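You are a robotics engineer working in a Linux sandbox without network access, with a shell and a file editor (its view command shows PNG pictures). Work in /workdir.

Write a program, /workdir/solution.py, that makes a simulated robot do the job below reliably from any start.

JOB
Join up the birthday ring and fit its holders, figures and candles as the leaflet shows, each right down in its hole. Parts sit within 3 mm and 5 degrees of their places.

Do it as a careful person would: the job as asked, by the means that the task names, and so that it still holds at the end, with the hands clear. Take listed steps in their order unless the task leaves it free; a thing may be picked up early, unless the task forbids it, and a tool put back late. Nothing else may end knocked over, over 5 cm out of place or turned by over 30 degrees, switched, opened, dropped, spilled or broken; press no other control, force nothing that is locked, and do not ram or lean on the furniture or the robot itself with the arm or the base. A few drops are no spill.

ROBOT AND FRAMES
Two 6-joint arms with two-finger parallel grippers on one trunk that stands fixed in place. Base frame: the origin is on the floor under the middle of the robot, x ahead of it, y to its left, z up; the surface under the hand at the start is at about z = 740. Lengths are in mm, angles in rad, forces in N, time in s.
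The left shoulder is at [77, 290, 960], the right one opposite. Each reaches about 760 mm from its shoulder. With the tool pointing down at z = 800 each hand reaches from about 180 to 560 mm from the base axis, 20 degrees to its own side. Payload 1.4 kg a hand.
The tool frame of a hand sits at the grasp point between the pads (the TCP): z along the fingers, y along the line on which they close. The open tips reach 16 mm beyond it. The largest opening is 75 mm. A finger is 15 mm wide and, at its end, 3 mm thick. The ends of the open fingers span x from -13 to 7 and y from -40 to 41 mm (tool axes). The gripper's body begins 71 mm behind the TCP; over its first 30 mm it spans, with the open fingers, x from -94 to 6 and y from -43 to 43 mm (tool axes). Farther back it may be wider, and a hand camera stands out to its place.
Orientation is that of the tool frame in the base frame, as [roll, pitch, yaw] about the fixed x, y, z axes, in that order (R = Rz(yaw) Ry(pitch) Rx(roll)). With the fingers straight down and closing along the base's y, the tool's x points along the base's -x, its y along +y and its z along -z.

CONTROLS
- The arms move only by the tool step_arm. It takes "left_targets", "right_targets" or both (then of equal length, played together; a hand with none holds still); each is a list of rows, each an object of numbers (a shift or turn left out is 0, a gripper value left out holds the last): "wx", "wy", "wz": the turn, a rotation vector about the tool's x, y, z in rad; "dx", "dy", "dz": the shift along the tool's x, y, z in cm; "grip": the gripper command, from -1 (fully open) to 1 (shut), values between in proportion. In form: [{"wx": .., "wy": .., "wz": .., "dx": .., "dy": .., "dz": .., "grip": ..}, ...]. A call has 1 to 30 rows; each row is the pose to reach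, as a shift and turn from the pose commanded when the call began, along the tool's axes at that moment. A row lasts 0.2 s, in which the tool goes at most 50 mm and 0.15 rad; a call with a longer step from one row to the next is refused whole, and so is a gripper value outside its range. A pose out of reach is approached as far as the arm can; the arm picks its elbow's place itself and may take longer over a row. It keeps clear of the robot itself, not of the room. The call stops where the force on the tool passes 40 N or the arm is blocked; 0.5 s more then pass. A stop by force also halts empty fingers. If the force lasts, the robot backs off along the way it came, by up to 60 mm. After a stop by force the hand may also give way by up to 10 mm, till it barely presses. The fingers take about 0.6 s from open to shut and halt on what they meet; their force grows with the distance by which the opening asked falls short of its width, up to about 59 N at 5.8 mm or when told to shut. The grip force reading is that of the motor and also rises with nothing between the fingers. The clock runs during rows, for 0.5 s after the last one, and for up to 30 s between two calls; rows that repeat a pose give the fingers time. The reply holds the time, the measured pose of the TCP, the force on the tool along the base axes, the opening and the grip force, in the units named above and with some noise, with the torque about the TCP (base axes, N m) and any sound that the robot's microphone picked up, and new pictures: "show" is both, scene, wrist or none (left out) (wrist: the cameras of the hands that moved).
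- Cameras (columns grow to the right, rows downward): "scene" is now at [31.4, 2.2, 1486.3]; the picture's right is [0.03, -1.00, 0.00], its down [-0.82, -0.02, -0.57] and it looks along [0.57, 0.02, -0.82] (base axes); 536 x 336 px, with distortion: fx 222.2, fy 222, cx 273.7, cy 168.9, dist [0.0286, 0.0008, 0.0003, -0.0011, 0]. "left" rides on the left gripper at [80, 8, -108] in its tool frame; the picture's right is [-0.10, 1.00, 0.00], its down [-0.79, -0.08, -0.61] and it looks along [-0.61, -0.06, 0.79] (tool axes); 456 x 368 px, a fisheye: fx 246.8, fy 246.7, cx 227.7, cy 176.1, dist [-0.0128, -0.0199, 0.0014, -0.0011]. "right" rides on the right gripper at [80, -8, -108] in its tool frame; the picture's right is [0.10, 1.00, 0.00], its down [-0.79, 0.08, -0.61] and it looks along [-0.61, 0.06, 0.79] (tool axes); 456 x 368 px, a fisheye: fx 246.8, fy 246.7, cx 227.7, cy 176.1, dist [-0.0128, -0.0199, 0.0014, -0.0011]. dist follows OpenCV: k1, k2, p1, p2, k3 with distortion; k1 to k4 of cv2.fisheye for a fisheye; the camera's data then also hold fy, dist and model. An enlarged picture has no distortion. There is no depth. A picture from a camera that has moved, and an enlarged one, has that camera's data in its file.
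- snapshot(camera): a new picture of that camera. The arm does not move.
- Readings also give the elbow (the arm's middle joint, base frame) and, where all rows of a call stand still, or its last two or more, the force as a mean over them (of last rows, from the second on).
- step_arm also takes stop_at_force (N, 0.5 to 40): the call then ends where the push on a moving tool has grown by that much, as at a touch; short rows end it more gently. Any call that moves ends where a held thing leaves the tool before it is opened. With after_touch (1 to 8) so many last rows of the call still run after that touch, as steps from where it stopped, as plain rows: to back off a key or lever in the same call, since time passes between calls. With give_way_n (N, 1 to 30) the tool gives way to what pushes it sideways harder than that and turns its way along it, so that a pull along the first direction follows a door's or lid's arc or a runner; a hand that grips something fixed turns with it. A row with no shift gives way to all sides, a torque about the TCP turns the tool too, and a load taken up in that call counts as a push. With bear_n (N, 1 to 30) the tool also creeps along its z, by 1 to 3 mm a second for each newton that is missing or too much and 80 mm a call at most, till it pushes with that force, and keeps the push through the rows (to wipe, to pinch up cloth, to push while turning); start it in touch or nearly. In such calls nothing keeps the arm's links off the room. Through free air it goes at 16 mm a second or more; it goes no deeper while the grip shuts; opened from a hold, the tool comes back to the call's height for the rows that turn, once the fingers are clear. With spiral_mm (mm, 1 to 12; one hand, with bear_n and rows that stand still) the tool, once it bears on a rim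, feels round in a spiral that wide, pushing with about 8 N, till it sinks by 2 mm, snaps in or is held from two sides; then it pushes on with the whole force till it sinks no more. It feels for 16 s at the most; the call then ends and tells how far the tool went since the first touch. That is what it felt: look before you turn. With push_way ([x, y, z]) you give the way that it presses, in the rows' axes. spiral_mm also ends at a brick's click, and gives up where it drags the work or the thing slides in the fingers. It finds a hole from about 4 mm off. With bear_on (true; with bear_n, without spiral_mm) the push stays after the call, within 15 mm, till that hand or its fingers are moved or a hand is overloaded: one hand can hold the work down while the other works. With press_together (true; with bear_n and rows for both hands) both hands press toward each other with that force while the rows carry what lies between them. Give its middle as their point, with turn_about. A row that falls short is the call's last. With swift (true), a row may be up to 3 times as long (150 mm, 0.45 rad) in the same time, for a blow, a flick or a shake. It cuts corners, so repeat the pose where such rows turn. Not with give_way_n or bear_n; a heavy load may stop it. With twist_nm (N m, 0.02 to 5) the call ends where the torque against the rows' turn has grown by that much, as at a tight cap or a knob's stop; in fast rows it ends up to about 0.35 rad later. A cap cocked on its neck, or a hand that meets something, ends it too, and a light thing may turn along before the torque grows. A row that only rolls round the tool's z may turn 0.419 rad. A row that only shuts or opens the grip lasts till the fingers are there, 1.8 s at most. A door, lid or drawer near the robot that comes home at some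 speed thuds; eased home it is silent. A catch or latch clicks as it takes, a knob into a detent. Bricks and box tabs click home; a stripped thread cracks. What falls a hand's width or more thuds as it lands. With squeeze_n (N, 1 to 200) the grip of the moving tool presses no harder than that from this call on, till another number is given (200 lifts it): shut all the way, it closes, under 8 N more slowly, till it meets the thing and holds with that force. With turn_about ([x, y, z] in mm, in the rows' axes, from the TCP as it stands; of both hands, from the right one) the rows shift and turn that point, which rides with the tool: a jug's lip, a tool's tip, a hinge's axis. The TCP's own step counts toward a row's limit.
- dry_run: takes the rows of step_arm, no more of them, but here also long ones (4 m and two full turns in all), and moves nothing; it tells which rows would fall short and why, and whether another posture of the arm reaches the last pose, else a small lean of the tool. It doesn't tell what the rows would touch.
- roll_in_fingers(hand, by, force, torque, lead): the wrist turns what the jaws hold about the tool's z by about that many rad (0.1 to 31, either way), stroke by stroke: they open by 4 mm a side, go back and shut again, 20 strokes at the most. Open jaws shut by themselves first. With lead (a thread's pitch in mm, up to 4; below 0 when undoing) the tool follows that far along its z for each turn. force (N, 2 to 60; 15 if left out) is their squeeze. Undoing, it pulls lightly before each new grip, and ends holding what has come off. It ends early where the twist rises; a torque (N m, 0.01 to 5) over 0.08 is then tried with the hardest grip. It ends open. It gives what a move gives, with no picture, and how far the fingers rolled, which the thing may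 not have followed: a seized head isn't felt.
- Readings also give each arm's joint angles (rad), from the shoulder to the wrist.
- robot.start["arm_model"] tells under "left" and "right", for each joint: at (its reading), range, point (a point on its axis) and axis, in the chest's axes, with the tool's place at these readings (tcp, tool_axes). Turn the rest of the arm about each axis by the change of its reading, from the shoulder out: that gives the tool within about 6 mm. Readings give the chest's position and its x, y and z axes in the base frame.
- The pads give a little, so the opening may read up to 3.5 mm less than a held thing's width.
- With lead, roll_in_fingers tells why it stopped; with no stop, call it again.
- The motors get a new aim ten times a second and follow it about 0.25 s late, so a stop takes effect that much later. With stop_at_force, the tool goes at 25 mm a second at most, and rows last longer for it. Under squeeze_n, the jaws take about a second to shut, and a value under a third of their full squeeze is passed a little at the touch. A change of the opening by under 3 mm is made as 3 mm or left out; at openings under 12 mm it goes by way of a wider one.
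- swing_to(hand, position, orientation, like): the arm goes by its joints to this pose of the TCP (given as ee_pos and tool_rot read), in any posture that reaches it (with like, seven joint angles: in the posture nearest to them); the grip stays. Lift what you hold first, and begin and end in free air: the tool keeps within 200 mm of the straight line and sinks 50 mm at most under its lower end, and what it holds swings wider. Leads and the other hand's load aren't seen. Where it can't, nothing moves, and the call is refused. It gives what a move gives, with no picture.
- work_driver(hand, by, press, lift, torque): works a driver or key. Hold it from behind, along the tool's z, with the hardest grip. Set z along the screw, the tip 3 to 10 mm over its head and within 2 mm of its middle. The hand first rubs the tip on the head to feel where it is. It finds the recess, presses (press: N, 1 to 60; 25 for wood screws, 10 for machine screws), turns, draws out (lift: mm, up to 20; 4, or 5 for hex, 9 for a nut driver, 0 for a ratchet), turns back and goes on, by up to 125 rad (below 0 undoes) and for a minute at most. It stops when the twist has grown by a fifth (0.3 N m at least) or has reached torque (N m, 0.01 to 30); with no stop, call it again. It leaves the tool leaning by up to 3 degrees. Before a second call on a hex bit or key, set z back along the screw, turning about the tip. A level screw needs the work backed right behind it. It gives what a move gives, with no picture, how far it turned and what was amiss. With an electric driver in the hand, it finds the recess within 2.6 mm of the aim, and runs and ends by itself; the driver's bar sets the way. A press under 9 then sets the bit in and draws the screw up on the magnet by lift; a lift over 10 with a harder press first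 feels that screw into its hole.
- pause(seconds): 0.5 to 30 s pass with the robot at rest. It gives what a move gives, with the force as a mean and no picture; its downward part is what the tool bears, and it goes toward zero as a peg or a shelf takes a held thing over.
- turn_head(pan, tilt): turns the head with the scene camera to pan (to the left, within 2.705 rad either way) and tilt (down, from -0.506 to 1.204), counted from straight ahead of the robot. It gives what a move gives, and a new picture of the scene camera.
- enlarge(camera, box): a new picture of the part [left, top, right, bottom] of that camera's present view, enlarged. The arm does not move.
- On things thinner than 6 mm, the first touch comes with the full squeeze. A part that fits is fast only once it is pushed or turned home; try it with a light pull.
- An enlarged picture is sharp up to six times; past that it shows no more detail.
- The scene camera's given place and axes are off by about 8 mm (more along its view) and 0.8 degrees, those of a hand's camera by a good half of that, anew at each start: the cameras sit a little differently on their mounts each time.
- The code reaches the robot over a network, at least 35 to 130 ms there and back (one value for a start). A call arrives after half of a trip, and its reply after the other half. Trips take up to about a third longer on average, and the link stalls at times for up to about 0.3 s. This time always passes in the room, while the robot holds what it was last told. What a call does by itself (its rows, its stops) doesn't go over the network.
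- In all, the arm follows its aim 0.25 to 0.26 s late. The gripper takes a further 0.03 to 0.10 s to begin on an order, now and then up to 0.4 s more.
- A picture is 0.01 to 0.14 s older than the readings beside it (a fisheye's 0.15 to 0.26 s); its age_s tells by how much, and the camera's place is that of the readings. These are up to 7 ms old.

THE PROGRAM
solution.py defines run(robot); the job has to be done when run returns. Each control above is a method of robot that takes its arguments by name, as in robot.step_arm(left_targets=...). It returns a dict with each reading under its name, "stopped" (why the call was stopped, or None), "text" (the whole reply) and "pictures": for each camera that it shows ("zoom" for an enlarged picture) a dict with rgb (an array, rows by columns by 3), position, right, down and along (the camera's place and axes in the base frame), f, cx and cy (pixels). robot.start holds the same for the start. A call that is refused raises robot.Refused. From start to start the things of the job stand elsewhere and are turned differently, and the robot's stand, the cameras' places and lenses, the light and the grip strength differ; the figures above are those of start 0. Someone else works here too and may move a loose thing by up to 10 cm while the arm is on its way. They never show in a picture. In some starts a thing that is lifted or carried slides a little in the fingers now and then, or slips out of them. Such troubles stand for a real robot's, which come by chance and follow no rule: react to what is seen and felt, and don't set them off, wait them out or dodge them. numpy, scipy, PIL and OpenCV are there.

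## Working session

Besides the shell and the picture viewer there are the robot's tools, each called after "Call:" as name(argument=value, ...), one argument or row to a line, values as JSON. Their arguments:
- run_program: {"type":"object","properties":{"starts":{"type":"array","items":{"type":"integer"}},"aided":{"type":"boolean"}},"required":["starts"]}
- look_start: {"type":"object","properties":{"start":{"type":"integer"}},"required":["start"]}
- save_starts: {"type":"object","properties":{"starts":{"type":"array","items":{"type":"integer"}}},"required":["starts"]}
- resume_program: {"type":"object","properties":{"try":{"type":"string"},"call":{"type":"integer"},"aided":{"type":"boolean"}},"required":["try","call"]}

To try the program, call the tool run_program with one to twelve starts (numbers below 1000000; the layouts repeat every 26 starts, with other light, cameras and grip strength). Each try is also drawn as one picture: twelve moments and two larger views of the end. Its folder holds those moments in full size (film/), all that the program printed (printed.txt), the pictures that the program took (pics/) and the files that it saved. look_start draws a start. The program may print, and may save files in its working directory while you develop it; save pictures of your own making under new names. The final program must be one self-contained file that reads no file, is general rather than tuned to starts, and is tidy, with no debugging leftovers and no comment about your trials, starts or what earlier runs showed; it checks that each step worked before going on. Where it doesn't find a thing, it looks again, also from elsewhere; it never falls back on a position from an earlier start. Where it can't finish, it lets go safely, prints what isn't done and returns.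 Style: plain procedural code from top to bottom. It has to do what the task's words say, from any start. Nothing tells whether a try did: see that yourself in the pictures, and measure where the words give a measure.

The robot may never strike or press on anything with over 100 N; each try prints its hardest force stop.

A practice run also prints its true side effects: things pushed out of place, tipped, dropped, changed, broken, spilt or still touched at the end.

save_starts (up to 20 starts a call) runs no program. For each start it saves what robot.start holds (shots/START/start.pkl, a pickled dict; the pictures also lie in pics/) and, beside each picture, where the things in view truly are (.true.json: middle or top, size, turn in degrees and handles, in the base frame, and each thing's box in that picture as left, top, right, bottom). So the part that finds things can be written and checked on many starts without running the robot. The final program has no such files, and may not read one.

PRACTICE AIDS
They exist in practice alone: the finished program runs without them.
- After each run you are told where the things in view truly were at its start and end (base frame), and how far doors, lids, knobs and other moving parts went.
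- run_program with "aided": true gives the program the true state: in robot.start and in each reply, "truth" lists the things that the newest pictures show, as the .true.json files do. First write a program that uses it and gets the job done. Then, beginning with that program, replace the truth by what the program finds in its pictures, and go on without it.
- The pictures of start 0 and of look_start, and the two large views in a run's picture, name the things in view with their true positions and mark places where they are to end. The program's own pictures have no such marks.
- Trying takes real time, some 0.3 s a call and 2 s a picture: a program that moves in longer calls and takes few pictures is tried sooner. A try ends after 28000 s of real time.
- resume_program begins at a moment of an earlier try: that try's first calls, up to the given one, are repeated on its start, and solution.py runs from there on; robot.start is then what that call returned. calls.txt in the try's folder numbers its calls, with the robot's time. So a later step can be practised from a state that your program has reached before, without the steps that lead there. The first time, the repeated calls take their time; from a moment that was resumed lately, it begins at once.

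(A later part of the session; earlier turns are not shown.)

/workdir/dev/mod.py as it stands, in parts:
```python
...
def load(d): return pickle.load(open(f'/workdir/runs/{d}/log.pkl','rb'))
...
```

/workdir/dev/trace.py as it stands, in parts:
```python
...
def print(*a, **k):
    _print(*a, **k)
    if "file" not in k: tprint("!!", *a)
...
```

Call:
run_program(
  starts=[62,38,39,43,44,45,47,58,63],
)

```text
start 62: the program ran to its end; ended at 1086 s after 630 calls; force stops 0; side effects: none; picture: runs/021_start62/film.png
truly, at the start (base frame, mm): blue ring piece middle [474.0, 297.0, 758.0], turned -91.0 degrees; orange ring piece middle [517.0, 562.0, 758.0], turned -91.0 degrees; pink ring piece middle [379.0, 598.0, 758.0], turned 103.0 degrees; candle holder middle [369.0, 92.0, 760.0], turned 95.0 degrees; birthday candle middle [527.0, 131.0, 792.0], turned -91.0 degrees; candle holder middle [415.0, -3.0, 760.0], turned 25.0 degrees; birthday candle middle [527.0, 91.0, 792.0], turned -91.0 degrees; candle holder middle [372.0, -76.0, 760.0], turned 80.0 degrees; birthday candle middle [526.0, 51.0, 792.0], turned -91.0 degrees; candle holder middle [313.0, 93.0, 760.0], turned -31.0 degrees; birthday candle middle [526.0, 11.0, 792.0], turned -91.0 degrees; candle holder middle [308.0, 34.0, 760.0], turned -91.0 degrees; birthday candle middle [526.0, -29.0, 792.0], turned -91.0 degrees; candle holder middle [323.0, -65.0, 760.0], turned -168.0 degrees; birthday candle middle [525.0, -69.0, 792.0], turned -91.0 degrees; toadstool figure middle [478.0, 46.0, 777.0], turned 97.0 degrees
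truly, at the end (base frame, mm): blue ring piece middle [476.0, 297.0, 758.0], turned -90.0 degrees; orange ring piece middle [370.0, 359.0, 758.0], turned 30.0 degrees; pink ring piece middle [370.0, 236.0, 758.0], turned 150.0 degrees; candle holder middle [422.0, 386.0, 768.0], turned 145.0 degrees; birthday candle middle [475.0, 355.0, 810.0], turned -103.0 degrees; candle holder middle [421.0, 208.0, 768.0], turned 54.0 degrees; birthday candle middle [422.0, 387.0, 810.0], turned -19.0 degrees; candle holder middle [321.0, 267.0, 768.0], turned 117.0 degrees; birthday candle middle [475.0, 239.0, 810.0], turned -60.0 degrees; candle holder middle [474.0, 239.0, 768.0], turned -7.0 degrees; birthday candle middle [322.0, 329.0, 810.0], turned -65.0 degrees; candle holder middle [475.0, 355.0, 768.0], turned -30.0 degrees; birthday candle middle [422.0, 208.0, 810.0], turned -78.0 degrees; candle holder middle [321.0, 329.0, 768.0], turned -99.0 degrees; birthday candle middle [321.0, 267.0, 810.0], turned -91.0 degrees; toadstool figure middle [495.0, 296.0, 785.0], turned 121.0 degrees
Trying again: test drop holder
Trying again: the holder slipped out of the fingers
Trying again: test drop fir
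Trying again: the fir slipped out of the fingers
Trying again: test drop candle
Trying again: the candle slipped out of the fingers
The ring is complete.
t 1085.7 calls 630

start 38: the program ran to its end; ended at 537 s after 277 calls; force stops 0; side effects: birthday holder2 is still touched; picture: runs/021_start38/film.png
truly, at the start (base frame, mm): blue ring piece middle [430.0, 155.0, 758.0], turned -90.0 degrees; orange ring piece middle [501.0, 518.0, 758.0], turned 60.0 degrees; pink ring piece middle [330.0, 420.0, 758.0], turned -90.0 degrees; candle holder middle [335.0, -35.0, 760.0], turned -90.0 degrees; birthday candle middle [485.0, -10.0, 792.0], turned -90.0 degrees; candle holder middle [335.0, -110.0, 760.0], turned -90.0 degrees; birthday candle middle [485.0, -50.0, 792.0], turned -90.0 degrees; candle holder middle [342.0, -165.0, 760.0], turned -162.0 degrees; birthday candle middle [485.0, -90.0, 792.0], turned -90.0 degrees; candle holder middle [267.0, -35.0, 760.0], turned -90.0 degrees; birthday candle middle [485.0, -130.0, 792.0], turned -90.0 degrees; candle holder middle [267.0, -110.0, 760.0], turned -90.0 degrees; birthday candle middle [485.0, -170.0, 792.0], turned -90.0 degrees; candle holder middle [359.0, -253.0, 752.0], turned -34.0 degrees; birthday candle middle [485.0, -210.0, 792.0], turned -90.0 degrees; toadstool figure middle [410.0, -110.0, 777.0], turned -90.0 degrees
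truly, at the end (base frame, mm): blue ring piece middle [429.0, 151.0, 758.0], turned -92.0 degrees; orange ring piece middle [327.0, 216.0, 758.0], turned 28.0 degrees; pink ring piece middle [322.0, 94.0, 758.0], turned 148.0 degrees; candle holder middle [431.0, 209.0, 768.0], turned -56.0 degrees; birthday candle middle [485.0, -10.0, 792.0], turned -90.0 degrees; candle holder middle [315.0, -96.0, 763.0], turned -73.0 degrees; birthday candle middle [485.0, -50.0, 792.0], turned -90.0 degrees; candle holder middle [342.0, -165.0, 760.0], turned -162.0 degrees; birthday candle middle [485.0, -90.0, 792.0], turned -90.0 degrees; candle holder middle [379.0, 242.0, 768.0], turned -55.0 degrees; birthday candle middle [485.0, -130.0, 792.0], turned -90.0 degrees; candle holder middle [425.0, 93.0, 768.0], turned -58.0 degrees; birthday candle middle [485.0, -170.0, 792.0], turned -90.0 degrees; candle holder middle [359.0, -253.0, 752.0], turned -34.0 degrees; birthday candle middle [485.0, -210.0, 792.0], turned -90.0 degrees; toadstool figure middle [410.0, -110.0, 777.0], turned -90.0 degrees
Trying again: test drop holder
Trying again: the holder slipped out of the fingers
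Trying again: the holder did not go into its place
Trying again: the holder did not go into its place
Trying again: the left arm fell short
Trying again: the left arm fell short
Trying again: the left arm fell short
Trying again: the left arm fell short
Trying again: the left arm fell short
Trying again: the left arm fell short
Trying again: the left arm fell short
Trying again: the left arm fell short
Trying again: the left arm fell short
Trying again: the left arm fell short
Trying again: the left arm fell short
While withdrawing: the left arm fell short
While withdrawing: the left arm fell short
While withdrawing: the left arm fell short
Not done: holder, toadstool, fir, pear, candle
t 536.8 calls 277

start 39: the program ran to its end; ended at 1596 s after 856 calls; force stops 0; side effects: none; picture: runs/021_start39/film.png
truly, at the start (base frame, mm): blue ring piece middle [430.0, 305.0, 758.0], turned -90.0 degrees; orange ring piece middle [517.0, 634.0, 758.0], turned 167.0 degrees; pink ring piece middle [331.0, 657.0, 758.0], turned 88.0 degrees; candle holder middle [360.0, 106.0, 760.0], turned -170.0 degrees; birthday candle middle [485.0, 140.0, 792.0], turned -90.0 degrees; candle holder middle [335.0, 40.0, 760.0], turned -90.0 degrees; birthday candle middle [485.0, 100.0, 792.0], turned -90.0 degrees; candle holder middle [330.0, -17.0, 760.0], turned 52.0 degrees; birthday candle middle [485.0, 60.0, 792.0], turned -90.0 degrees; candle holder middle [280.0, 114.0, 760.0], turned -155.0 degrees; birthday candle middle [485.0, 20.0, 792.0], turned -90.0 degrees; candle holder middle [263.0, 13.0, 760.0], turned -87.0 degrees; birthday candle middle [485.0, -20.0, 792.0], turned -90.0 degrees; candle holder middle [273.0, -103.0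, 752.0], turned -133.0 degrees; birthday candle middle [485.0, -60.0, 792.0], turned -90.0 degrees; toadstool figure middle [410.0, 40.0, 777.0], turned -90.0 degrees
truly, at the end (base frame, mm): blue ring piece middle [431.0, 303.0, 758.0], turned -91.0 degrees; orange ring piece middle [326.0, 367.0, 758.0], turned 29.0 degrees; pink ring piece middle [324.0, 244.0, 758.0], turned 149.0 degrees; candle holder middle [276.0, 276.0, 768.0], turned -132.0 degrees; birthday candle middle [378.0, 394.0, 810.0], turned -53.0 degrees; candle holder middle [431.0, 362.0, 768.0], turned -31.0 degrees; birthday candle middle [431.0, 362.0, 810.0], turned -66.0 degrees; candle holder middle [429.0, 246.0, 768.0], turned 99.0 degrees; birthday candle middle [276.0, 338.0, 810.0], turned -42.0 degrees; candle holder middle [276.0, 337.0, 768.0], turned -72.0 degrees; birthday candle middle [429.0, 246.0, 810.0], turned -29.0 degrees; candle holder middle [378.0, 393.0, 768.0], turned -9.0 degrees; birthday candle middle [375.0, 215.0, 810.0], turned -67.0 degrees; candle holder middle [375.0, 215.0, 768.0], turned -78.0 degrees; birthday candle middle [276.0, 276.0, 810.0], turned -90.0 degrees; toadstool figure middle [451.0, 303.0, 785.0], turned 171.0 degrees
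Trying again: test drop pink
Trying again: the pink slipped out of the fingers
Trying again: test drop holder
Trying again: the holder slipped out of the fingers
Trying again: test drop toadstool
Trying again: the toadstool slipped out of the fingers
Trying again: test drop candle
The ring is complete.
t 1595.5 calls 856

start 43: the program ran to its end; ended at 1225 s after 711 calls; force stops 0; side effects: none; picture: runs/021_start43/film.png
truly, at the start (base frame, mm): blue ring piece middle [480.0, 155.0, 758.0], turned -90.0 degrees; orange ring piece middle [557.0, 456.0, 758.0], turned 95.0 degrees; pink ring piece middle [380.0, 420.0, 758.0], turned -90.0 degrees; candle holder middle [385.0, -35.0, 760.0], turned -90.0 degrees; birthday candle middle [535.0, -10.0, 792.0], turned -90.0 degrees; candle holder middle [402.0, -90.0, 760.0], turned 123.0 degrees; birthday candle middle [535.0, -50.0, 792.0], turned -90.0 degrees; candle holder middle [363.0, -164.0, 760.0], turned -2.0 degrees; birthday candle middle [535.0, -90.0, 792.0], turned -90.0 degrees; candle holder middle [314.0, -59.0, 760.0], turned -134.0 degrees; birthday candle middle [535.0, -130.0, 792.0], turned -90.0 degrees; candle holder middle [317.0, -110.0, 760.0], turned -90.0 degrees; birthday candle middle [535.0, -170.0, 792.0], turned -90.0 degrees; candle holder middle [336.0, -215.0, 760.0], turned 49.0 degrees; birthday candle middle [535.0, -210.0, 792.0], turned -90.0 degrees; toadstool figure middle [460.0, -110.0, 777.0], turned -90.0 degrees
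truly, at the end (base frame, mm): blue ring piece middle [483.0, 154.0, 758.0], turned -90.0 degrees; orange ring piece middle [377.0, 215.0, 758.0], turned 30.0 degrees; pink ring piece middle [377.0, 92.0, 758.0], turned 150.0 degrees; candle holder middle [428.0, 243.0, 768.0], turned -81.0 degrees; birthday candle middle [482.0, 212.0, 810.0], turned -78.0 degrees; candle holder middle [328.0, 184.0, 768.0], turned 137.0 degrees; birthday candle middle [428.0, 243.0, 810.0], turned -54.0 degrees; candle holder middle [429.0, 65.0, 768.0], turned 25.0 degrees; birthday candle middle [482.0, 96.0, 810.0], turned -58.0 degrees; candle holder middle [481.0, 212.0, 768.0], turned -77.0 degrees; birthday candle middle [327.0, 122.0, 810.0], turned -54.0 degrees; candle holder middle [482.0, 96.0, 768.0], turned -47.0 degrees; birthday candle middle [328.0, 184.0, 810.0], turned -30.0 degrees; candle holder middle [327.0, 122.0, 768.0], turned 81.0 degrees; birthday candle middle [429.0, 64.0, 810.0], turned -54.0 degrees; toadstool figure middle [502.0, 154.0, 785.0], turned -66.0 degrees
Trying again: test drop orange
Trying again: the orange slipped out of the fingers
Trying again: test drop holder
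Trying again: the holder slipped out of the fingers
Trying again: test drop pear
Trying again: the pear slipped out of the fingers
Trying again: test drop candle
The ring is complete.
t 1224.2 calls 711

start 44: the program ran to its end; ended at 1031 s after 577 calls; force stops 0; side effects: birthday pear is still touched; picture: runs/021_start44/film.png
truly, at the start (base frame, mm): blue ring piece middle [430.0, 255.0, 758.0], turned -90.0 degrees; orange ring piece middle [506.0, 600.0, 758.0], turned 65.0 degrees; pink ring piece middle [324.0, 562.0, 758.0], turned 95.0 degrees; candle holder middle [335.0, 65.0, 760.0], turned -90.0 degrees; birthday candle middle [485.0, 90.0, 792.0], turned -90.0 degrees; candle holder middle [335.0, -47.0, 760.0], turned 75.0 degrees; birthday candle middle [485.0, 50.0, 792.0], turned -90.0 degrees; candle holder middle [336.0, -111.0, 760.0], turned 92.0 degrees; birthday candle middle [485.0, 10.0, 792.0], turned -90.0 degrees; candle holder middle [267.0, 65.0, 760.0], turned -90.0 degrees; birthday candle middle [485.0, -30.0, 792.0], turned -90.0 degrees; candle holder middle [255.0, -4.0, 760.0], turned 170.0 degrees; birthday candle middle [485.0, -70.0, 792.0], turned -90.0 degrees; candle holder middle [267.0, -152.0, 752.0], turned 5.0 degrees; birthday candle middle [485.0, -110.0, 792.0], turned -90.0 degrees; toadstool figure middle [410.0, -10.0, 777.0], turned -90.0 degrees
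truly, at the end (base frame, mm): blue ring piece middle [434.0, 255.0, 758.0], turned -94.0 degrees; orange ring piece middle [333.0, 322.0, 758.0], turned 26.0 degrees; pink ring piece middle [325.0, 200.0, 758.0], turned 146.0 degrees; candle holder middle [429.0, 197.0, 768.0], turned -54.0 degrees; birthday candle middle [485.0, 90.0, 792.0], turned -90.0 degrees; candle holder middle [386.0, 347.0, 768.0], turned 147.0 degrees; birthday candle middle [485.0, 50.0, 792.0], turned -90.0 degrees; candle holder middle [282.0, 295.0, 768.0], turned 157.0 degrees; birthday candle middle [485.0, 10.0, 792.0], turned -90.0 degrees; candle holder middle [437.0, 312.0, 768.0], turned -42.0 degrees; birthday candle middle [485.0, -30.0, 792.0], turned -90.0 degrees; candle holder middle [277.0, 233.0, 768.0], turned 134.0 degrees; birthday candle middle [485.0, -70.0, 792.0], turned -90.0 degrees; candle holder middle [375.0, 169.0, 768.0], turned 45.0 degrees; birthday candle middle [485.0, -110.0, 792.0], turned -90.0 degrees; toadstool figure middle [454.0, 253.0, 785.0], turned -54.0 degrees
Trying again: test drop holder
Trying again: the holder slipped out of the fingers
Trying again: test drop pear
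Trying again: the pear slipped out of the fingers
Trying again: the pear is not where it was
Trying again: the pear did not stay where it was put
Trying again: the left arm fell short
Trying again: the left arm fell short
Trying again: the left arm fell short
Trying again: the left arm fell short
Trying again: the left arm fell short
Trying again: the left arm fell short
Trying again: the left arm fell short
Trying again: the left arm fell short
Trying again: the left arm fell short
Trying again: the left arm fell short
Trying again: the left arm fell short
While withdrawing: row 1 steps farther than a row can; nothing moved
While withdrawing: row 1 steps farther than a row can; nothing moved
While withdrawing: row 1 steps farther than a row can; nothing moved
Not done: pear, candle
t 1030.8 calls 574

start 45: the program ran to its end; ended at 1287 s after 722 calls; force stops 0; side effects: none; picture: runs/021_start45/film.png
truly, at the start (base frame, mm): blue ring piece middle [480.0, 155.0, 758.0], turned -90.0 degrees; orange ring piece middle [520.0, 420.0, 758.0], turned -90.0 degrees; pink ring piece middle [317.0, 503.0, 758.0], turned -129.0 degrees; candle holder middle [381.0, -44.0, 760.0], turned 161.0 degrees; birthday candle middle [535.0, -10.0, 792.0], turned -90.0 degrees; candle holder middle [371.0, -96.0, 760.0], turned 25.0 degrees; birthday candle middle [535.0, -50.0, 792.0], turned -90.0 degrees; candle holder middle [385.0, -185.0, 760.0], turned -90.0 degrees; birthday candle middle [535.0, -90.0, 792.0], turned -90.0 degrees; candle holder middle [307.0, -54.0, 760.0], turned -60.0 degrees; birthday candle middle [535.0, -130.0, 792.0], turned -90.0 degrees; candle holder middle [306.0, -150.0, 760.0], turned 27.0 degrees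; birthday candle middle [535.0, -170.0, 792.0], turned -90.0 degrees; candle holder middle [345.0, -229.0, 760.0], turned 177.0 degrees; birthday candle middle [535.0, -210.0, 792.0], turned -90.0 degrees; toadstool figure middle [460.0, -110.0, 777.0], turned -90.0 degrees
truly, at the end (base frame, mm): blue ring piece middle [483.0, 154.0, 758.0], turned -89.0 degrees; orange ring piece middle [377.0, 214.0, 758.0], turned 31.0 degrees; pink ring piece middle [378.0, 92.0, 758.0], turned 151.0 degrees; candle holder middle [427.0, 242.0, 768.0], turned -168.0 degrees; birthday candle middle [481.0, 212.0, 810.0], turned -78.0 degrees; candle holder middle [483.0, 97.0, 768.0], turned 54.0 degrees; birthday candle middle [428.0, 242.0, 810.0], turned -55.0 degrees; candle holder middle [329.0, 121.0, 768.0], turned -52.0 degrees; birthday candle middle [430.0, 64.0, 810.0], turned -68.0 degrees; candle holder middle [481.0, 212.0, 768.0], turned -10.0 degrees; birthday candle middle [483.0, 97.0, 810.0], turned -42.0 degrees; candle holder middle [430.0, 64.0, 768.0], turned 50.0 degrees; birthday candle middle [328.0, 182.0, 810.0], turned -89.0 degrees; candle holder middle [328.0, 183.0, 768.0], turned -168.0 degrees; birthday candle middle [329.0, 122.0, 810.0], turned -19.0 degrees; toadstool figure middle [503.0, 155.0, 785.0], turned -65.0 degrees
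Trying again: test drop holder
Trying again: the holder slipped out of the fingers
Trying again: test drop fir
Trying again: the fir slipped out of the fingers
Trying again: the fir did not stay where it was put
Trying again: test drop candle
Trying again: the candle slipped out of the fingers
The ring is complete.
t 1286.3 calls 722

start 47: the program ran to its end; ended at 1526 s after 923 calls; force stops 0; side effects: none; picture: runs/021_start47/film.png
truly, at the start (base frame, mm): blue ring piece middle [430.0, 255.0, 758.0], turned -90.0 degrees; orange ring piece middle [523.0, 595.0, 758.0], turned 157.0 degrees; pink ring piece middle [330.0, 621.0, 758.0], turned 81.0 degrees; candle holder middle [319.0, 39.0, 760.0], turned 100.0 degrees; birthday candle middle [485.0, 90.0, 792.0], turned -90.0 degrees; candle holder middle [324.0, -42.0, 760.0], turned 109.0 degrees; birthday candle middle [485.0, 50.0, 792.0], turned -90.0 degrees; candle holder middle [331.0, -131.0, 760.0], turned -57.0 degrees; birthday candle middle [485.0, 10.0, 792.0], turned -90.0 degrees; candle holder middle [267.0, 65.0, 760.0], turned -90.0 degrees; birthday candle middle [485.0, -30.0, 792.0], turned -90.0 degrees; candle holder middle [257.0, 13.0, 760.0], turned -124.0 degrees; birthday candle middle [485.0, -70.0, 792.0], turned -90.0 degrees; candle holder middle [263.0, -155.0, 752.0], turned 15.0 degrees; birthday candle middle [485.0, -110.0, 792.0], turned -90.0 degrees; toadstool figure middle [410.0, -10.0, 777.0], turned -90.0 degrees
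truly, at the end (base frame, mm): blue ring piece middle [431.0, 255.0, 758.0], turned -90.0 degrees; orange ring piece middle [325.0, 315.0, 758.0], turned 30.0 degrees; pink ring piece middle [326.0, 194.0, 758.0], turned 150.0 degrees; candle holder middle [431.0, 197.0, 768.0], turned 137.0 degrees; birthday candle middle [431.0, 313.0, 810.0], turned -17.0 degrees; candle holder middle [376.0, 344.0, 768.0], turned 170.0 degrees; birthday candle middle [277.0, 224.0, 810.0], turned 163.0 degrees; candle holder middle [377.0, 166.0, 768.0], turned -19.0 degrees; birthday candle middle [376.0, 344.0, 810.0], turned -66.0 degrees; candle holder middle [430.0, 313.0, 768.0], turned -42.0 degrees; birthday candle middle [431.0, 196.0, 810.0], turned -43.0 degrees; candle holder middle [275.0, 285.0, 768.0], turned -69.0 degrees; birthday candle middle [275.0, 285.0, 810.0], turned -101.0 degrees; candle holder middle [277.0, 224.0, 768.0], turned 140.0 degrees; birthday candle middle [377.0, 166.0, 810.0], turned -53.0 degrees; toadstool figure middle [451.0, 255.0, 785.0], turned -135.0 degrees
Trying again: the pink did not go into its place
Trying again: test drop holder
Trying again: the holder slipped out of the fingers
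Trying again: test drop toadstool
Trying again: the toadstool slipped out of the fingers
Trying again: the toadstool did not stay where it was put
Trying again: test drop candle
Trying again: the candle slipped out of the fingers
Trying again: the place for the candle has moved
The ring is complete.
t 1525.5 calls 923

start 58: the program ran to its end; ended at 2315 s after 1140 calls; force stops 0; side effects: none; picture: runs/021_start58/film.png
truly, at the start (base frame, mm): blue ring piece middle [430.0, 255.0, 758.0], turned -90.0 degrees; orange ring piece middle [496.0, 592.0, 758.0], turned -25.0 degrees; pink ring piece middle [264.0, 593.0, 758.0], turned -112.0 degrees; candle holder middle [335.0, 65.0, 760.0], turned -90.0 degrees; birthday candle middle [485.0, 90.0, 792.0], turned -90.0 degrees; candle holder middle [355.0, 12.0, 760.0], turned 131.0 degrees; birthday candle middle [485.0, 50.0, 792.0], turned -90.0 degrees; candle holder middle [378.0, -149.0, 752.0], turned -177.0 degrees; birthday candle middle [485.0, 10.0, 792.0], turned -90.0 degrees; candle holder middle [267.0, 35.0, 760.0], turned 138.0 degrees; birthday candle middle [485.0, -30.0, 792.0], turned -90.0 degrees; candle holder middle [285.0, -28.0, 760.0], turned 175.0 degrees; birthday candle middle [485.0, -70.0, 792.0], turned -90.0 degrees; candle holder middle [281.0, -156.0, 752.0], turned 10.0 degrees; birthday candle middle [485.0, -110.0, 792.0], turned -90.0 degrees; toadstool figure middle [410.0, -10.0, 777.0], turned -90.0 degrees
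truly, at the end (base frame, mm): blue ring piece middle [433.0, 254.0, 758.0], turned -91.0 degrees; orange ring piece middle [329.0, 316.0, 758.0], turned 29.0 degrees; pink ring piece middle [327.0, 194.0, 758.0], turned 149.0 degrees; candle holder middle [279.0, 287.0, 768.0], turned -66.0 degrees; birthday candle middle [551.0, 283.0, 746.0], turned 180.0 degrees; candle holder middle [431.0, 196.0, 768.0], turned 153.0 degrees; birthday candle middle [434.0, 312.0, 810.0], turned -18.0 degrees; candle holder middle [378.0, 166.0, 768.0], turned -91.0 degrees; birthday candle middle [432.0, 196.0, 810.0], turned -66.0 degrees; candle holder middle [380.0, 344.0, 768.0], turned -158.0 degrees; birthday candle middle [380.0, 344.0, 810.0], turned -19.0 degrees; candle holder middle [433.0, 312.0, 768.0], turned -121.0 degrees; birthday candle middle [278.0, 226.0, 810.0], turned -66.0 degrees; candle holder middle [278.0, 225.0, 768.0], turned -162.0 degrees; birthday candle middle [378.0, 166.0, 810.0], turned -54.0 degrees; toadstool figure middle [453.0, 253.0, 785.0], turned -54.0 degrees
Trying again: test drop holder
Trying again: the holder slipped out of the fingers
Trying again: test drop fir
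Trying again: the fir slipped out of the fingers
Trying again: test drop candle
Trying again: the candle slipped out of the fingers
Trying again: there is no way to move the candle
Trying again: there is no way to move the candle
Trying again: the candle is not where it was
Trying again: there is no way to move the candle
Trying again: the candle is not where it was
Trying again: the candle is not where it was
Trying again: the candle is not where it was
Trying again: the candle is not where it was
CAP ['candle']
t 2314.9 calls 1140

start 63: the program ran to its end; ended at 1710 s after 872 calls; force stops 0; side effects: none; picture: runs/021_start63/film.png
truly, at the start (base frame, mm): blue ring piece middle [355.0, 109.0, 758.0], turned -170.0 degrees; orange ring piece middle [563.0, 547.0, 758.0], turned -133.0 degrees; pink ring piece middle [316.0, 551.0, 758.0], turned 137.0 degrees; candle holder middle [400.0, -14.0, 760.0], turned -15.0 degrees; birthday candle middle [535.0, 40.0, 792.0], turned -90.0 degrees; candle holder middle [385.0, -60.0, 760.0], turned -90.0 degrees; birthday candle middle [535.0, 0.0, 792.0], turned -90.0 degrees; candle holder middle [404.0, -133.0, 760.0], turned 175.0 degrees; birthday candle middle [535.0, -40.0, 792.0], turned -90.0 degrees; candle holder middle [345.0, 7.0, 760.0], turned -26.0 degrees; birthday candle middle [535.0, -80.0, 792.0], turned -90.0 degrees; candle holder middle [317.0, -60.0, 760.0], turned -90.0 degrees; birthday candle middle [535.0, -120.0, 792.0], turned -90.0 degrees; candle holder middle [332.0, -166.0, 760.0], turned 161.0 degrees; birthday candle middle [535.0, -160.0, 792.0], turned -90.0 degrees; toadstool figure middle [460.0, -60.0, 777.0], turned -90.0 degrees
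truly, at the end (base frame, mm): blue ring piece middle [482.0, 177.0, 758.0], turned -122.0 degrees; orange ring piece middle [423.0, 284.0, 758.0], turned -2.0 degrees; pink ring piece middle [360.0, 180.0, 758.0], turned 119.0 degrees; candle holder middle [366.0, 284.0, 768.0], turned 20.0 degrees; birthday candle middle [481.0, 281.0, 810.0], turned -78.0 degrees; candle holder middle [451.0, 128.0, 768.0], turned -66.0 degrees; birthday candle middle [511.0, 227.0, 810.0], turned -77.0 degrees; candle holder middle [388.0, 130.0, 768.0], turned -161.0 degrees; birthday candle middle [366.0, 284.0, 810.0], turned -66.0 degrees; candle holder middle [481.0, 281.0, 768.0], turned 23.0 degrees; birthday candle middle [388.0, 130.0, 810.0], turned 36.0 degrees; candle holder middle [511.0, 227.0, 768.0], turned -35.0 degrees; birthday candle middle [450.0, 128.0, 810.0], turned -66.0 degrees; candle holder middle [333.0, 232.0, 768.0], turned -153.0 degrees; birthday candle middle [333.0, 232.0, 810.0], turned -42.0 degrees; toadstool figure middle [498.0, 167.0, 785.0], turned -66.0 degrees
Trying again: test drop holder
Trying again: the holder slipped out of the fingers
Trying again: test drop pear
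Trying again: the left arm was stopped: stopped in row 5 (left hand): the held thing left the tool; the commanded pose is now the measured one
Trying again: the pear slipped out of the fingers
Trying again: the pear did not stay where it was put
Trying again: test drop candle
Trying again: the candle slipped out of the fingers
Trying again: the place for the candle has moved
The ring is complete.
t 1709.0 calls 872
```

```bash
cd /workdir; grep -n "DROP" runs/021_start38/trace.txt; awk '/DROP/{f=1} f' runs/021_start38/trace.txt | grep -v " see " | cut -c1-190 | head -130
```

```text
157: 274.8 DROP ('holder', 2) [414.  88. 783.]
 274.8 DROP ('holder', 2) [414.  88. 783.]
 278.4 !! Trying again: test drop holder
 280.0 !! Trying again: the holder slipped out of the fingers
 289.3 SURVEY 19 missing ['holder', 'toadstool', 'fir', 'pear', 'candle'] toa(402,-110,748/0) fir(414,-225,747/0) pea(402,-34,748/0) can(478,-210,748/0) can(477,-49,748/0) can(477,-89,748/0)
 289.3 PICK #174 holder left [ 327. -110.  748.] tilt 15 cost 0.9  [real 672 cpu 66]
 323.0   travel to [ 325. -108.  804.] err [-0.5  1.1 -0.7]
 326.7   ease [  0.8  -1.2 -18.4] err [ 0.8 -1.   0.6] F [0.9, -2.1, 0.3]
 332.2   ease [-0.5 -0.5 24.9] err [ 0.3 -0.1  0.4] F [-0.9, 0.7, 0.5]
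 332.2   picked 17.5
 332.2 PLACE #183 holder [420.  97. 756.] tilt 15 [real 719 cpu 66]
 338.8   travel to [419.  99. 818.] err [-0.7 -1.2  5.2]
 338.8   offset beside 1.40 above 33.76 [ 1.3 -0.5 33.8] tilt 0.4 
 342.7   ease [ -1.3   0.5 -17.8] err [ 5.5 -8.1 13.7] F [-0.6, -1.4, 4.9]
 342.7   offset beside 7.07 above 31.36 [ 1.9 -6.8 31.4] tilt 12.7 
 348.2   ease [ -6.8  12.1 -15.6] err [ 8.  -8.1  8.7] F [-1.4, -0.6, 5.6]
 348.2   offset beside 11.68 above 25.76 [ 7.1 -9.3 25.8] tilt 2.1 
 352.7   ease [-6.5  8.4 -9.6] err [ 7.3 -8.2  9.3] F [-2.2, 0.2, 7.0]
 352.7   offset beside 12.04 above 25.84 [ 7.8 -9.2 25.8] tilt 2.8 
 357.3   ease [-7.2  8.3 -9.7] err [ 7.3 -7.7  9.6] F [-1.0, -0.5, 6.6]
 357.3   offset beside 12.18 above 25.84 [ 8.1 -9.1 25.8] tilt 2.9 
 361.8   ease [-7.4  8.3 -9.7] err [ 7.3 -8.   9.6] F [-2.0, 0.0, 7.0]
 361.8   offset beside 12.32 above 25.84 [ 8.4 -9.  25.8] tilt 3.1 
 366.5   ease [-7.7  8.2 -9.6] err [ 7.5 -7.5  9.5] F [-0.3, -0.2, 7.1]
 366.5   offset beside 12.24 above 25.96 [ 8.6 -8.8 26. ] tilt 3.9 
 371.1   ease [-7.7  7.7 -9.7] err [ 7.8 -7.6  9.6] F [-0.6, -0.4, 7.3]
 371.1   offset beside 12.36 above 25.94 [ 8.8 -8.7 25.9] tilt 4.1 
 375.6   ease [-7.8  7.6 -9.6] err [ 8.  -7.4  9.5] F [-1.3, -0.4, 8.4]
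 375.6 !! Trying again: the holder did not go into its place
 377.1 PLACE #210 holder [420.  98. 756.] tilt 32 [real 1106 cpu 76]
 383.2   travel to [416. 100. 816.] err [ 4.3  6.8 -3.4]
 383.2   offset beside 9.66 above 25.35 [ 5.8  7.7 25.4] tilt 1.8 
 387.7   ease [-5.2 -7.8 -9.3] err [4.2 4.3 9.7] F [-1.8, 0.9, 7.8]
 387.7   offset beside 8.65 above 25.95 [ 5.5  6.7 25.9] tilt 2.9 
 392.1   ease [-4.9 -6.4 -9.8] err [6.  5.3 9.7] F [-1.3, 1.3, 9.5]
 392.1   offset beside 8.78 above 26.02 [ 6.7  5.7 26. ] tilt 3.7 
 396.8   ease [-5.4 -4.  -9.9] err [7.2 2.7 9.8] F [-1.1, 2.5, 10.6]
 396.8   offset beside 9.10 above 25.89 [ 8.2  4.  25.9] tilt 1.1 
 400.8   ease [-7.3 -3.9 -9.8] err [7.7 2.5 9.7] F [-1.0, 0.7, 9.1]
 400.8   offset beside 9.41 above 25.79 [ 9.   2.6 25.8] tilt 1.6 
 405.0   ease [-8.  -2.6 -9.6] err [8.3 1.3 9.6] F [-2.0, 1.9, 8.8]
 405.0   offset beside 9.45 above 25.89 [ 9.3  1.7 25.9] tilt 1.8 
 409.4   ease [-8.2 -1.7 -9.7] err [8.5 0.8 9.7] F [-0.8, 2.6, 8.7]
 409.4   offset beside 9.83 above 25.95 [ 9.8  0.5 25.9] tilt 2.1 
 413.3   ease [-8.6 -0.6 -9.7] err [ 8.7 -0.5  9.7] F [-0.3, 2.0, 9.4]
 413.3   offset beside 10.22 above 25.96 [10.2 -0.4 26. ] tilt 2.3 
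 417.4   ease [-8.9  0.4 -9.7] err [ 9.3 -0.9  9.8] F [-2.2, 2.1, 8.6]
 417.4 !! Trying again: the holder did not go into its place
 418.9 PLACE #237 holder [325.  -5. 748.] tilt 34 [real 1513 cpu 84]
 425.4 !! Trying again: the left arm fell short
 426.9 PLACE #240 holder [325.  -5. 748.] tilt 34 [real 1576 cpu 84]
 432.1 !! Trying again: the left arm fell short
 433.7 PLACE #243 holder [325.  -5. 748.] tilt 34 [real 1637 cpu 84]
 438.9 !! Trying again: the left arm fell short
 440.4 PLACE #246 holder [325.  -5. 748.] tilt 34 [real 1691 cpu 84]
 451.5 !! Trying again: the left arm fell short
 453.1 PLACE #250 holder [325.  -5. 748.] tilt 34 [real 1756 cpu 84]
 465.4 !! Trying again: the left arm fell short
 466.9 PLACE #254 holder [325.  -5. 748.] tilt 34 [real 1792 cpu 85]
 474.8 !! Trying again: the left arm fell short
 476.3 PLACE #257 holder [325.  -5. 748.] tilt 34 [real 1851 cpu 85]
 481.5 !! Trying again: the left arm fell short
 483.1 PLACE #260 holder [325.  -5. 748.] tilt 34 [real 1913 cpu 85]
 488.3 !! Trying again: the left arm fell short
 489.9 PLACE #263 holder [325.  -5. 748.] tilt 34 [real 1969 cpu 85]
 500.9 !! Trying again: the left arm fell short
 502.5 PLACE #267 holder [325.  -5. 748.] tilt 34 [real 2035 cpu 85]
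 514.7 !! Trying again: the left arm fell short
 516.3 PLACE #271 holder [325.  -5. 748.] tilt 34 [real 2072 cpu 86]
 521.5 !! Trying again: the left arm fell short
 530.5 !! While withdrawing: the left arm fell short
 533.6 !! While withdrawing: the left arm fell short
 536.8 !! While withdrawing: the left arm fell short
 536.8 !! Not done: holder, toadstool, fir, pear, candle
```

```bash
cd /workdir && cat tmp/hv.py; cat tmp/vw.py; grep -n "SURVEY" runs/021_start38/trace.txt | cut -c1-420; python3 tmp/hv.py runs/021_start38 1
```

```text
# hv.py RUN i j..: head surveys with fits, cropped to the ring
exec(open('/workdir/tmp/pl3.py').read().split("if __name__")[0])
ims=[]
for i in sys.argv[2:]:
    H=world(sys.argv[1],int(i));c=project(H,of_kind('blue')[0]['pose'][:3,3]).astype(int)-(220,250)
    v=dict(H,image=H['image'][c[1]:c[1]+440,c[0]:c[0]+440],centre=H['centre']-c);ims+=[drawv(v,[],1.5),drawv(v,state['things'],1.5)]
    print([(t['kind'][:3],*t['pose'][:3,3].round().astype(int).tolist()) for t in state['things'] if t['kind'] in ('holder','candle',*PIECES)])
tile(ims,2)
# vw.py RUN ncols scale n1 n2 ... : hand views (by call number) with fits drawn
exec(open('/workdir/dev/mod.py').read())
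def views(run): 
    V=pickle.load(open(f'/workdir/runs/{run}/trace.pkl','rb'))[1]
    for v in V: v['image']=cv2.imdecode(v['jpg'],1).astype(np.float32)
    return V
if __name__=='__main__':
    V=views(sys.argv[1]);ims=[];want=[]
    for a in sys.argv[4:]: want+=list(range(int(a.split('-')[0]),int(a.split('-')[-1])+1))
    for v in V:
        if v['n'] not in want: continue
        if v['tag']=='head': im=drawv(v,v['things'])
        else:
            im=np.ascontiguousarray(np.clip(v['image'],0,255).astype(np.uint8)[...,::-1])
            for f in v['fits']:
                w=dict(v,pose=f['cam'],gripper=f['gripper']);P=outline(w,f['kind'],f['pose'],f['others'],5)[0]
                for u in project(w,apply(f['pose'],P)): cv2.circle(im,tuple((u*16).astype(int)),10,(0,255,0) if f['found']>.55 else (0,0,255),-1,cv2.LINE_AA,4)
        cv2.putText(im,f"#{v['n']} "+' '.join('%s %.2f'%(f['kind'][:3],f['found']) for f in v.get('fits',[])[:4]),(3,14),0,.45,(255,255,255),1);ims.append(im)
    tile(ims,int(sys.argv[2]),sc=float(sys.argv[3]))
1:  10.3 SURVEY 20 missing ['orange', 'pink', 'holder', 'toadstool', 'fir', 'pear', 'candle'] ora(550,485,748/0) pin(249,420,748/0) toa(402,-110,748/0) fir(414,-225,747/0) pea(402,-34,748/0) can(478,-210,748/0) can(477,-49,748/0) can(477,-89,748/0) can(478,-169,748/0) can(477,-9,748/0) can(478,-129,748/0) hol(351,-253,740/0) hol(259,-110,748/0) hol(258,-35,748/0) hol(334,-165,748/0) hol(327,-110,748/0) hol(326,-35,74
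160: 289.3 SURVEY 19 missing ['holder', 'toadstool', 'fir', 'pear', 'candle'] toa(402,-110,748/0) fir(414,-225,747/0) pea(402,-34,748/0) can(478,-210,748/0) can(477,-49,748/0) can(477,-89,748/0) can(478,-169,748/0) can(477,-9,748/0) can(478,-129,748/0) hol(351,-253,740/0) hol(334,-165,748/0) hol(327,-110,748/0) [real 672 cpu 66]Traceback (most recent call last):
  File "/workdir/tmp/hv.py", line 5, in <module>
    H=world(sys.argv[1],int(i));c=project(H,of_kind('blue')[0]['pose'][:3,3]).astype(int)-(220,250)
  File "<string>", line 3, in world
FileNotFoundError: [Errno 2] No such file or directory: '/workdir/runs/runs/021_start38/trace.pkl'
```

```bash
cd /workdir && python3 tmp/hv.py 021_start38 1 && cp tmp/a.png tmp/b.png && python3 tmp/vw.py 021_start38 4 0.7 183-196
```

```text
[('blu', 351, 156, 748), ('ora', 352, 156, 748), ('pin', 352, 156, 748), ('can', 478, -210, 748), ('can', 477, -49, 748), ('can', 477, -89, 748), ('can', 478, -169, 748), ('can', 477, -9, 748), ('can', 478, -129, 748), ('hol', 421, 213, 756), ('hol', 367, 245, 756), ('hol', 351, -253, 740), ('hol', 334, -165, 748), ('hol', 327, -110, 748)]
```

View /workdir/tmp/b.png

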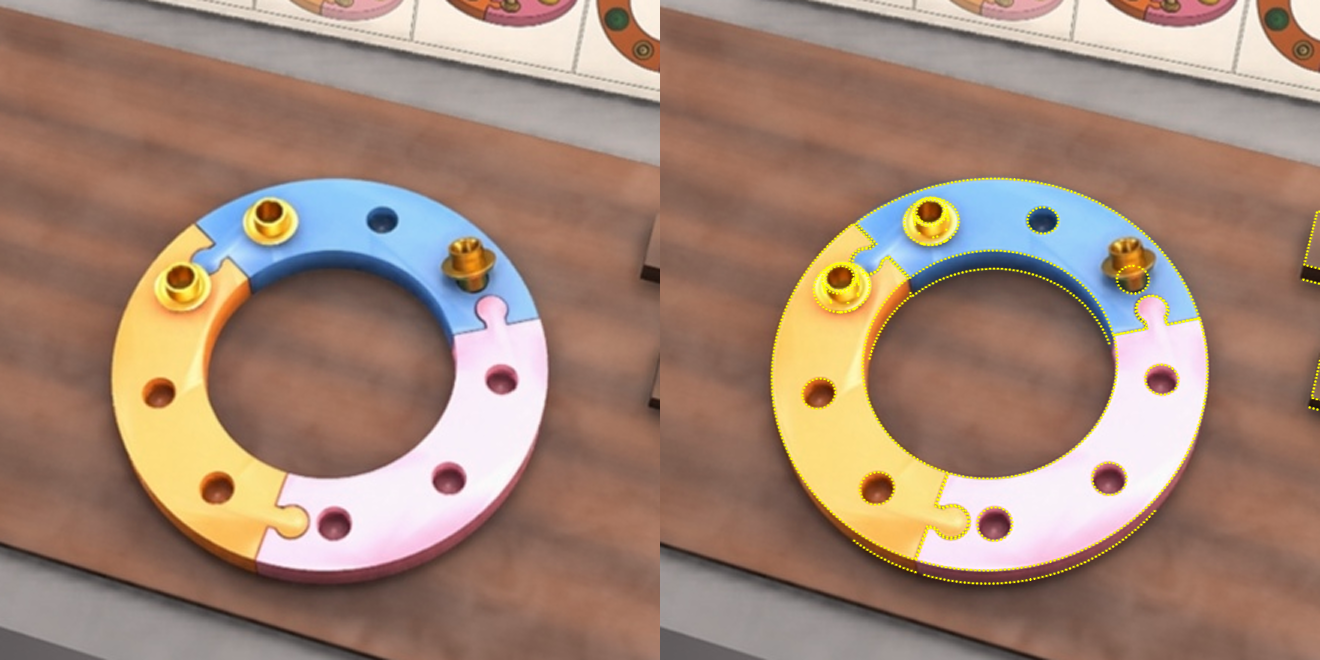

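View /workdir/tmp/a.png

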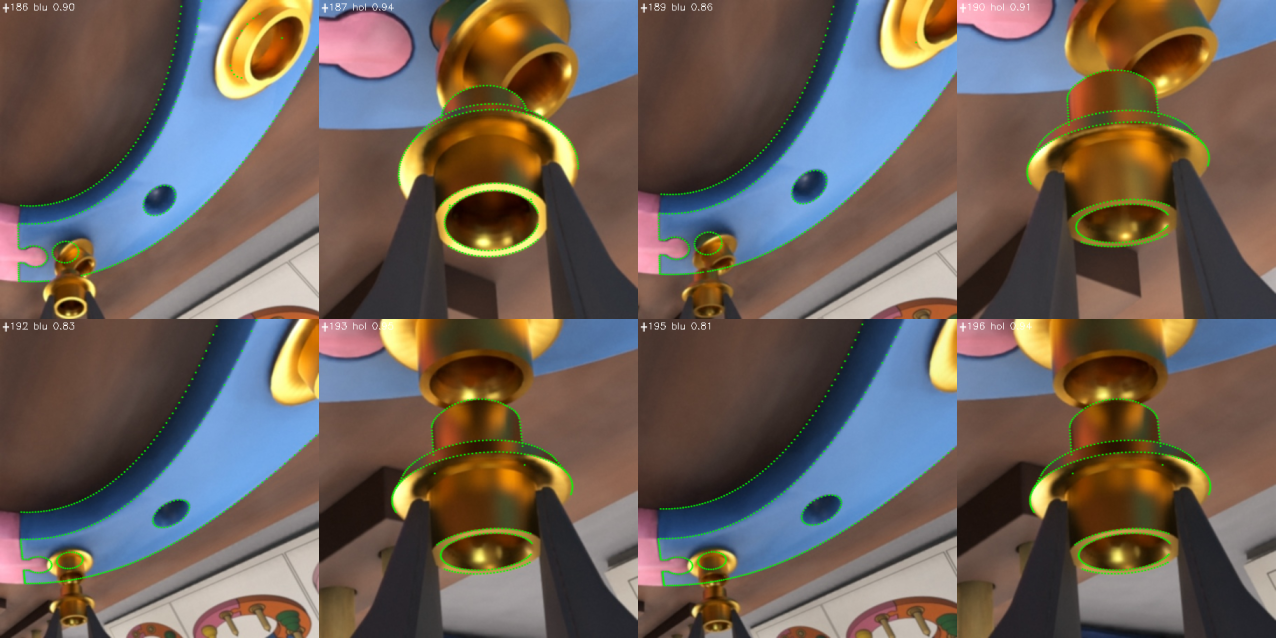

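```bash
cd /workdir && awk '/DROP .*pear/{f=1} f' runs/021_start44/trace.txt | cut -c1-200 | head -120; python3 - <<'E'
import pickle,numpy as np
for s in (38,44):
    L,V,A=pickle.load(open(f'/workdir/runs/021_start{s}/trace.pkl','rb'));print(s,A['left']['lag'],A['left']['fit'].round(1))
E
```

```text
 737.5 DROP ('pear', 0) [313. 188. 786.]
 740.9 STOPPED step_arm stopped in row 1 (left hand): the held thing left the tool; the commanded pose is now the measured one
 740.9 !! Trying again: test drop pear
 742.5 !! Trying again: the pear slipped out of the fingers
 751.5 SURVEY 19 missing ['pear', 'candle'] can(482,11,748/0) can(481,-109,748/0) can(481,-69,748/0) can(484,92,748/0) can(482,-29,748/0) can(483,52,748/0) [real 1873 cpu 96]
 774.4   travel to [231. 224. 900.] err [-0.1 -0.2 -0.8]
 775.6 MATCH left True
 775.6    #455 see pear f=267 found 0.23 d [ 0.1  1.3  0.9  0.6 -5.7  0.3] sd [0.8 0.8 5.9 0.6 0.5 0.5]
 775.6 SEEK left pear [314. 188. 790.] True (array([220., 207., 775.]), 109)
 775.6 RAKE #455 pear left [220. 207. 775.] [ -0. -48.   0.]
 789.9   travel to [249. 221. 812.] err [-0.8  0.3  0. ]
 789.9    #459 see pear f=1017 found 0.21 d [-17.2  -0.8   8.4   0.2   4.4   6.4] sd [2.8 0.9 0.8 0.2 0.3 0.8]
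 789.9 !! Trying again: the pear is not where it was
 799.9 SURVEY 20 missing ['pear', 'candle'] pea(240,156,748/0) can(482,11,748/0) can(481,-109,748/0) can(481,-69,748/0) can(484,92,748/0) can(482,-29,748/0) can(483,52,748/0) [real 1972 cpu 109]
 799.9 PICK #476 pear left [240. 156. 748.] tilt 5 cost 0.1  [real 1972 cpu 109]
 818.1   travel to [239. 157. 844.] err [-0.1 -0.2 -0.4]
 818.1    #480 see pear f=1007 found 0.29 d [-2.4  0.6  4.5  2.9  0.7 -9.4] sd [0.3 0.3 1.6 0.2 0.2 0.3]
 823.8   travel to [203. 186. 916.] err [-0.3 -0.  -0. ]
 824.8 MATCH left True
 824.8    #484 see pear f=267 found 0.32 d [-0.1 -0.2  0.  -4.2  1.1 -0.1] sd [1.  1.  6.  0.7 0.7 0.5]
 824.8 SEEK left pear [240. 156. 782.] True (array([220., 148., 774.]), 109)
 824.8   NOT PICKED 74.9
 824.8 PICK #484 pear left [220. 148. 774.] tilt -19 cost 11.7 rest [real 2002 cpu 114]
 836.1   travel to [248. 160. 811.] err [ 0.   0.1 -0.2]
 836.1    #488 see pear f=761 found 0.95 d [-1.5  0.8  0.1 -1.9 -0.5  2.7] sd [2.1 1.1 0.9 0.  0.  0.4]
 840.0   ease [ -1.9  -0.7 -36.3] err [-1.   1.   0.4] F [0.8, 0.0, -0.1]
 840.0    #490 see pear f=752 found 0.95 d [-0.8 -0.4  0.4 -0.3  0.1  0.2] sd [2.2 1.1 0.9 0.  0.  0.3]
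 846.4   ease [-0.6 -0.2 24.1] err [ 0.9 -0.5 -0.4] F [-0.4, -0.9, -0.2]
 846.4   picked 35.9
 846.4 PLACE #492 pear [359.  34. 760.] tilt 12 [real 2030 cpu 114]
 858.9   travel to [337.  20. 792.] err [-0.7  0.8 -0.8]
 858.9    #496 see pear f=788 found 0.94 d [-0.   0.4 -0.   0.6 -1.1 -0.5] sd [3.4 1.9 0.9 0.1 0.1 0.2]
 862.3   ease [ 0.2  0.3 -2.8] err [-0.2 -0.5  1.7] F [1.3, -1.8, -0.6]
 862.3    #498 see pear f=789 found 0.95 d [ 0.1  0.  -0.1 -0.   0.   0. ] sd [3.4 1.9 0.9 0.1 0.1 0.2]
 865.8   ease [ 0.2  0.5 -8.8] err [ 0.6 -0.3  0.4] F [0.0, 0.2, 0.4]
 869.2   ease [ 0.   0.  -6.5] err [ 1.  -0.8  2. ] F [-0.5, 0.0, 1.7]
 872.4   ease [-1.   0.8 -5. ] err [ 1.4 -1.2  4.9] F [0.0, 0.6, 1.9]
 878.1   ease [-0.4  0.1 35.7] err [ 0.3 -0.1  0.3] F [-0.2, 0.2, -0.5]
 878.1    #505 see pear f=829 found 0.18 d [-2.8  4.2  0.2 -3.7  7.7  4.1] sd [2.5 1.6 0.9 0.3 0.1 0.6]
 878.1 !! Trying again: the pear did not stay where it was put
 893.3 SURVEY 20 missing ['pear', 'candle'] pea(329,31,748/0) can(482,11,748/0) can(481,-109,748/0) can(481,-69,748/0) can(484,92,748/0) can(482,-29,748/0) can(483,52,748/0) [real 2158 cpu 122]
 893.3 PICK #523 pear left [329.  31. 748.] tilt 9 cost 0.0  [real 2158 cpu 122]
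 910.7   travel to [328.  32. 844.] err [-0.3 -0.4 -0.8]
 910.7    #526 see pear f=964 found 0.21 d [-0.7  0.1 13.3 -1.4  5.5  1. ] sd [0.4 0.3 4.6 0.2 0.2 0.5]
 916.2   travel to [253. 107. 900.] err [-0.3  0.9 -0. ]
 917.2 MATCH left True
 917.2    #530 see pear f=267 found 0.23 d [-0.3  0.2  7.7 -1.9 -9.  -0. ] sd [0.5 0.9 2.7 0.5 0.3 0.5]
 917.2 SEEK left pear [329.  31. 782.] True (array([357.,  41., 761.]), 76)
 917.2   NOT PICKED 74.9
 917.2 PICK #530 pear left [357.  41. 761.] tilt 31 cost 9.7 rest [real 2185 cpu 125]
 928.1   travel to [326.  30. 813.] err [-0.2  0.7 -1.3]
 928.1    #534 see pear f=817 found 0.93 d [-0.3 -0.8  1.3 -0.2 -1.1  0.5] sd [3.5 1.4 0.9 0.4 0.1 0.3]
 932.0   ease [  0.1  -2.6 -37.8] err [ 0.8 -0.1  0.1] F [-0.2, -0.2, 0.0]
 932.0    #536 see pear f=1031 found 0.90 d [-0.9 -0.5  0.2  0.3  0.3  0.4] sd [1.3 0.5 0.3 0.1 0.1 0.1]
 938.5   ease [ 0.  -0.3 24.1] err [-0.8 -0.1 -0.1] F [-0.2, 0.1, 0.1]
 938.5   picked 35.5
 938.5 PLACE #538 pear [331.  18. 748.] tilt -44 [real 2213 cpu 125]
 944.9 !! Trying again: the left arm fell short
 946.4 PLACE #542 pear [331.  18. 748.] tilt -44 [real 2228 cpu 126]
 949.7 !! Trying again: the left arm fell short
 951.3 PLACE #544 pear [331.  18. 748.] tilt -44 [real 2237 cpu 126]
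 954.6 !! Trying again: the left arm fell short
 956.2 PLACE #546 pear [331.  18. 748.] tilt -44 [real 2245 cpu 126]
 959.4 !! Trying again: the left arm fell short
 961.0 PLACE #548 pear [331.  18. 748.] tilt -44 [real 2254 cpu 126]
 964.3 !! Trying again: the left arm fell short
 965.9 PLACE #550 pear [331.  18. 748.] tilt -44 [real 2263 cpu 126]
 969.2 !! Trying again: the left arm fell short
 970.7 PLACE #552 pear [331.  18. 748.] tilt -44 [real 2271 cpu 126]
 974.0 !! Trying again: the left arm fell short
 975.6 PLACE #554 pear [331.  18. 748.] tilt -44 [real 2280 cpu 126]
 978.9 !! Trying again: the left arm fell short
 980.5 PLACE #556 pear [331.  18. 748.] tilt -44 [real 2289 cpu 126]
 983.7 !! Trying again: the left arm fell short
 985.3 PLACE #558 pear [331.  18. 748.] tilt -44 [real 2298 cpu 127]
 988.6 !! Trying again: the left arm fell short
 990.2 PLACE #560 pear [331.  18. 748.] tilt -44 [real 2306 cpu 127]
 993.5 !! Trying again: the left arm fell short
 999.5   travel to [326.  29. 797.] err [-5.8  2.2 -2.4]
1003.4   ease [  0.    0.  -22.9] err [-2.7  6.1  2.7] F [0.3, -0.1, -0.6]
1006.6   ease [ 2.7 -6.1 -5.7] err [-1.9  7.   5.5] F [-0.1, -0.4, 1.4]
1006.6 !! While withdrawing: row 1 steps farther than a row can; nothing moved
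1011.6   travel to [326.  29. 797.] err [-6.5  3.4 -3.5]
1015.6   ease [  0.    0.  -21.8] err [-1.5  6.7  2.9] F [1.0, -1.3, 0.3]
1018.8   ease [ 1.5 -6.7 -5.9] err [-1.4  7.   5.4] F [-1.0, 0.8, 1.3]
1018.8 !! While withdrawing: row 1 steps farther than a row can; nothing moved
1023.6   travel to [326.  29. 797.] err [-6.9  3.9 -4.4]
1027.6   ease [  0.    0.  -20.9] err [-2.1  6.4  2.6] F [0.5, -1.1, -0.5]
1030.8   ease [ 2.1 -6.4 -5.6] err [-1.3  6.5  5.3] F [-0.4, 0.4, 3.2]
1030.8 !! While withdrawing: row 1 steps farther than a row can; nothing moved
1030.8 !! Not done: pear, candle
38 [ 0.47003174 -1.5        -1.30214643 -1.5        -1.5         0.65230644] [  0.   -1.1   0.   -6.4  -1.8  -1.1   0.1   0.2  -0.1   0.9 -34.1  -2.8
   3.1]
44 [0. 0. 0. 0. 0. 0.] [-0.7 -1.2  0.8  1.8  0.7  0.5  0.1  0.   0.6  0.8 13.9  8.3 -1.3]
```

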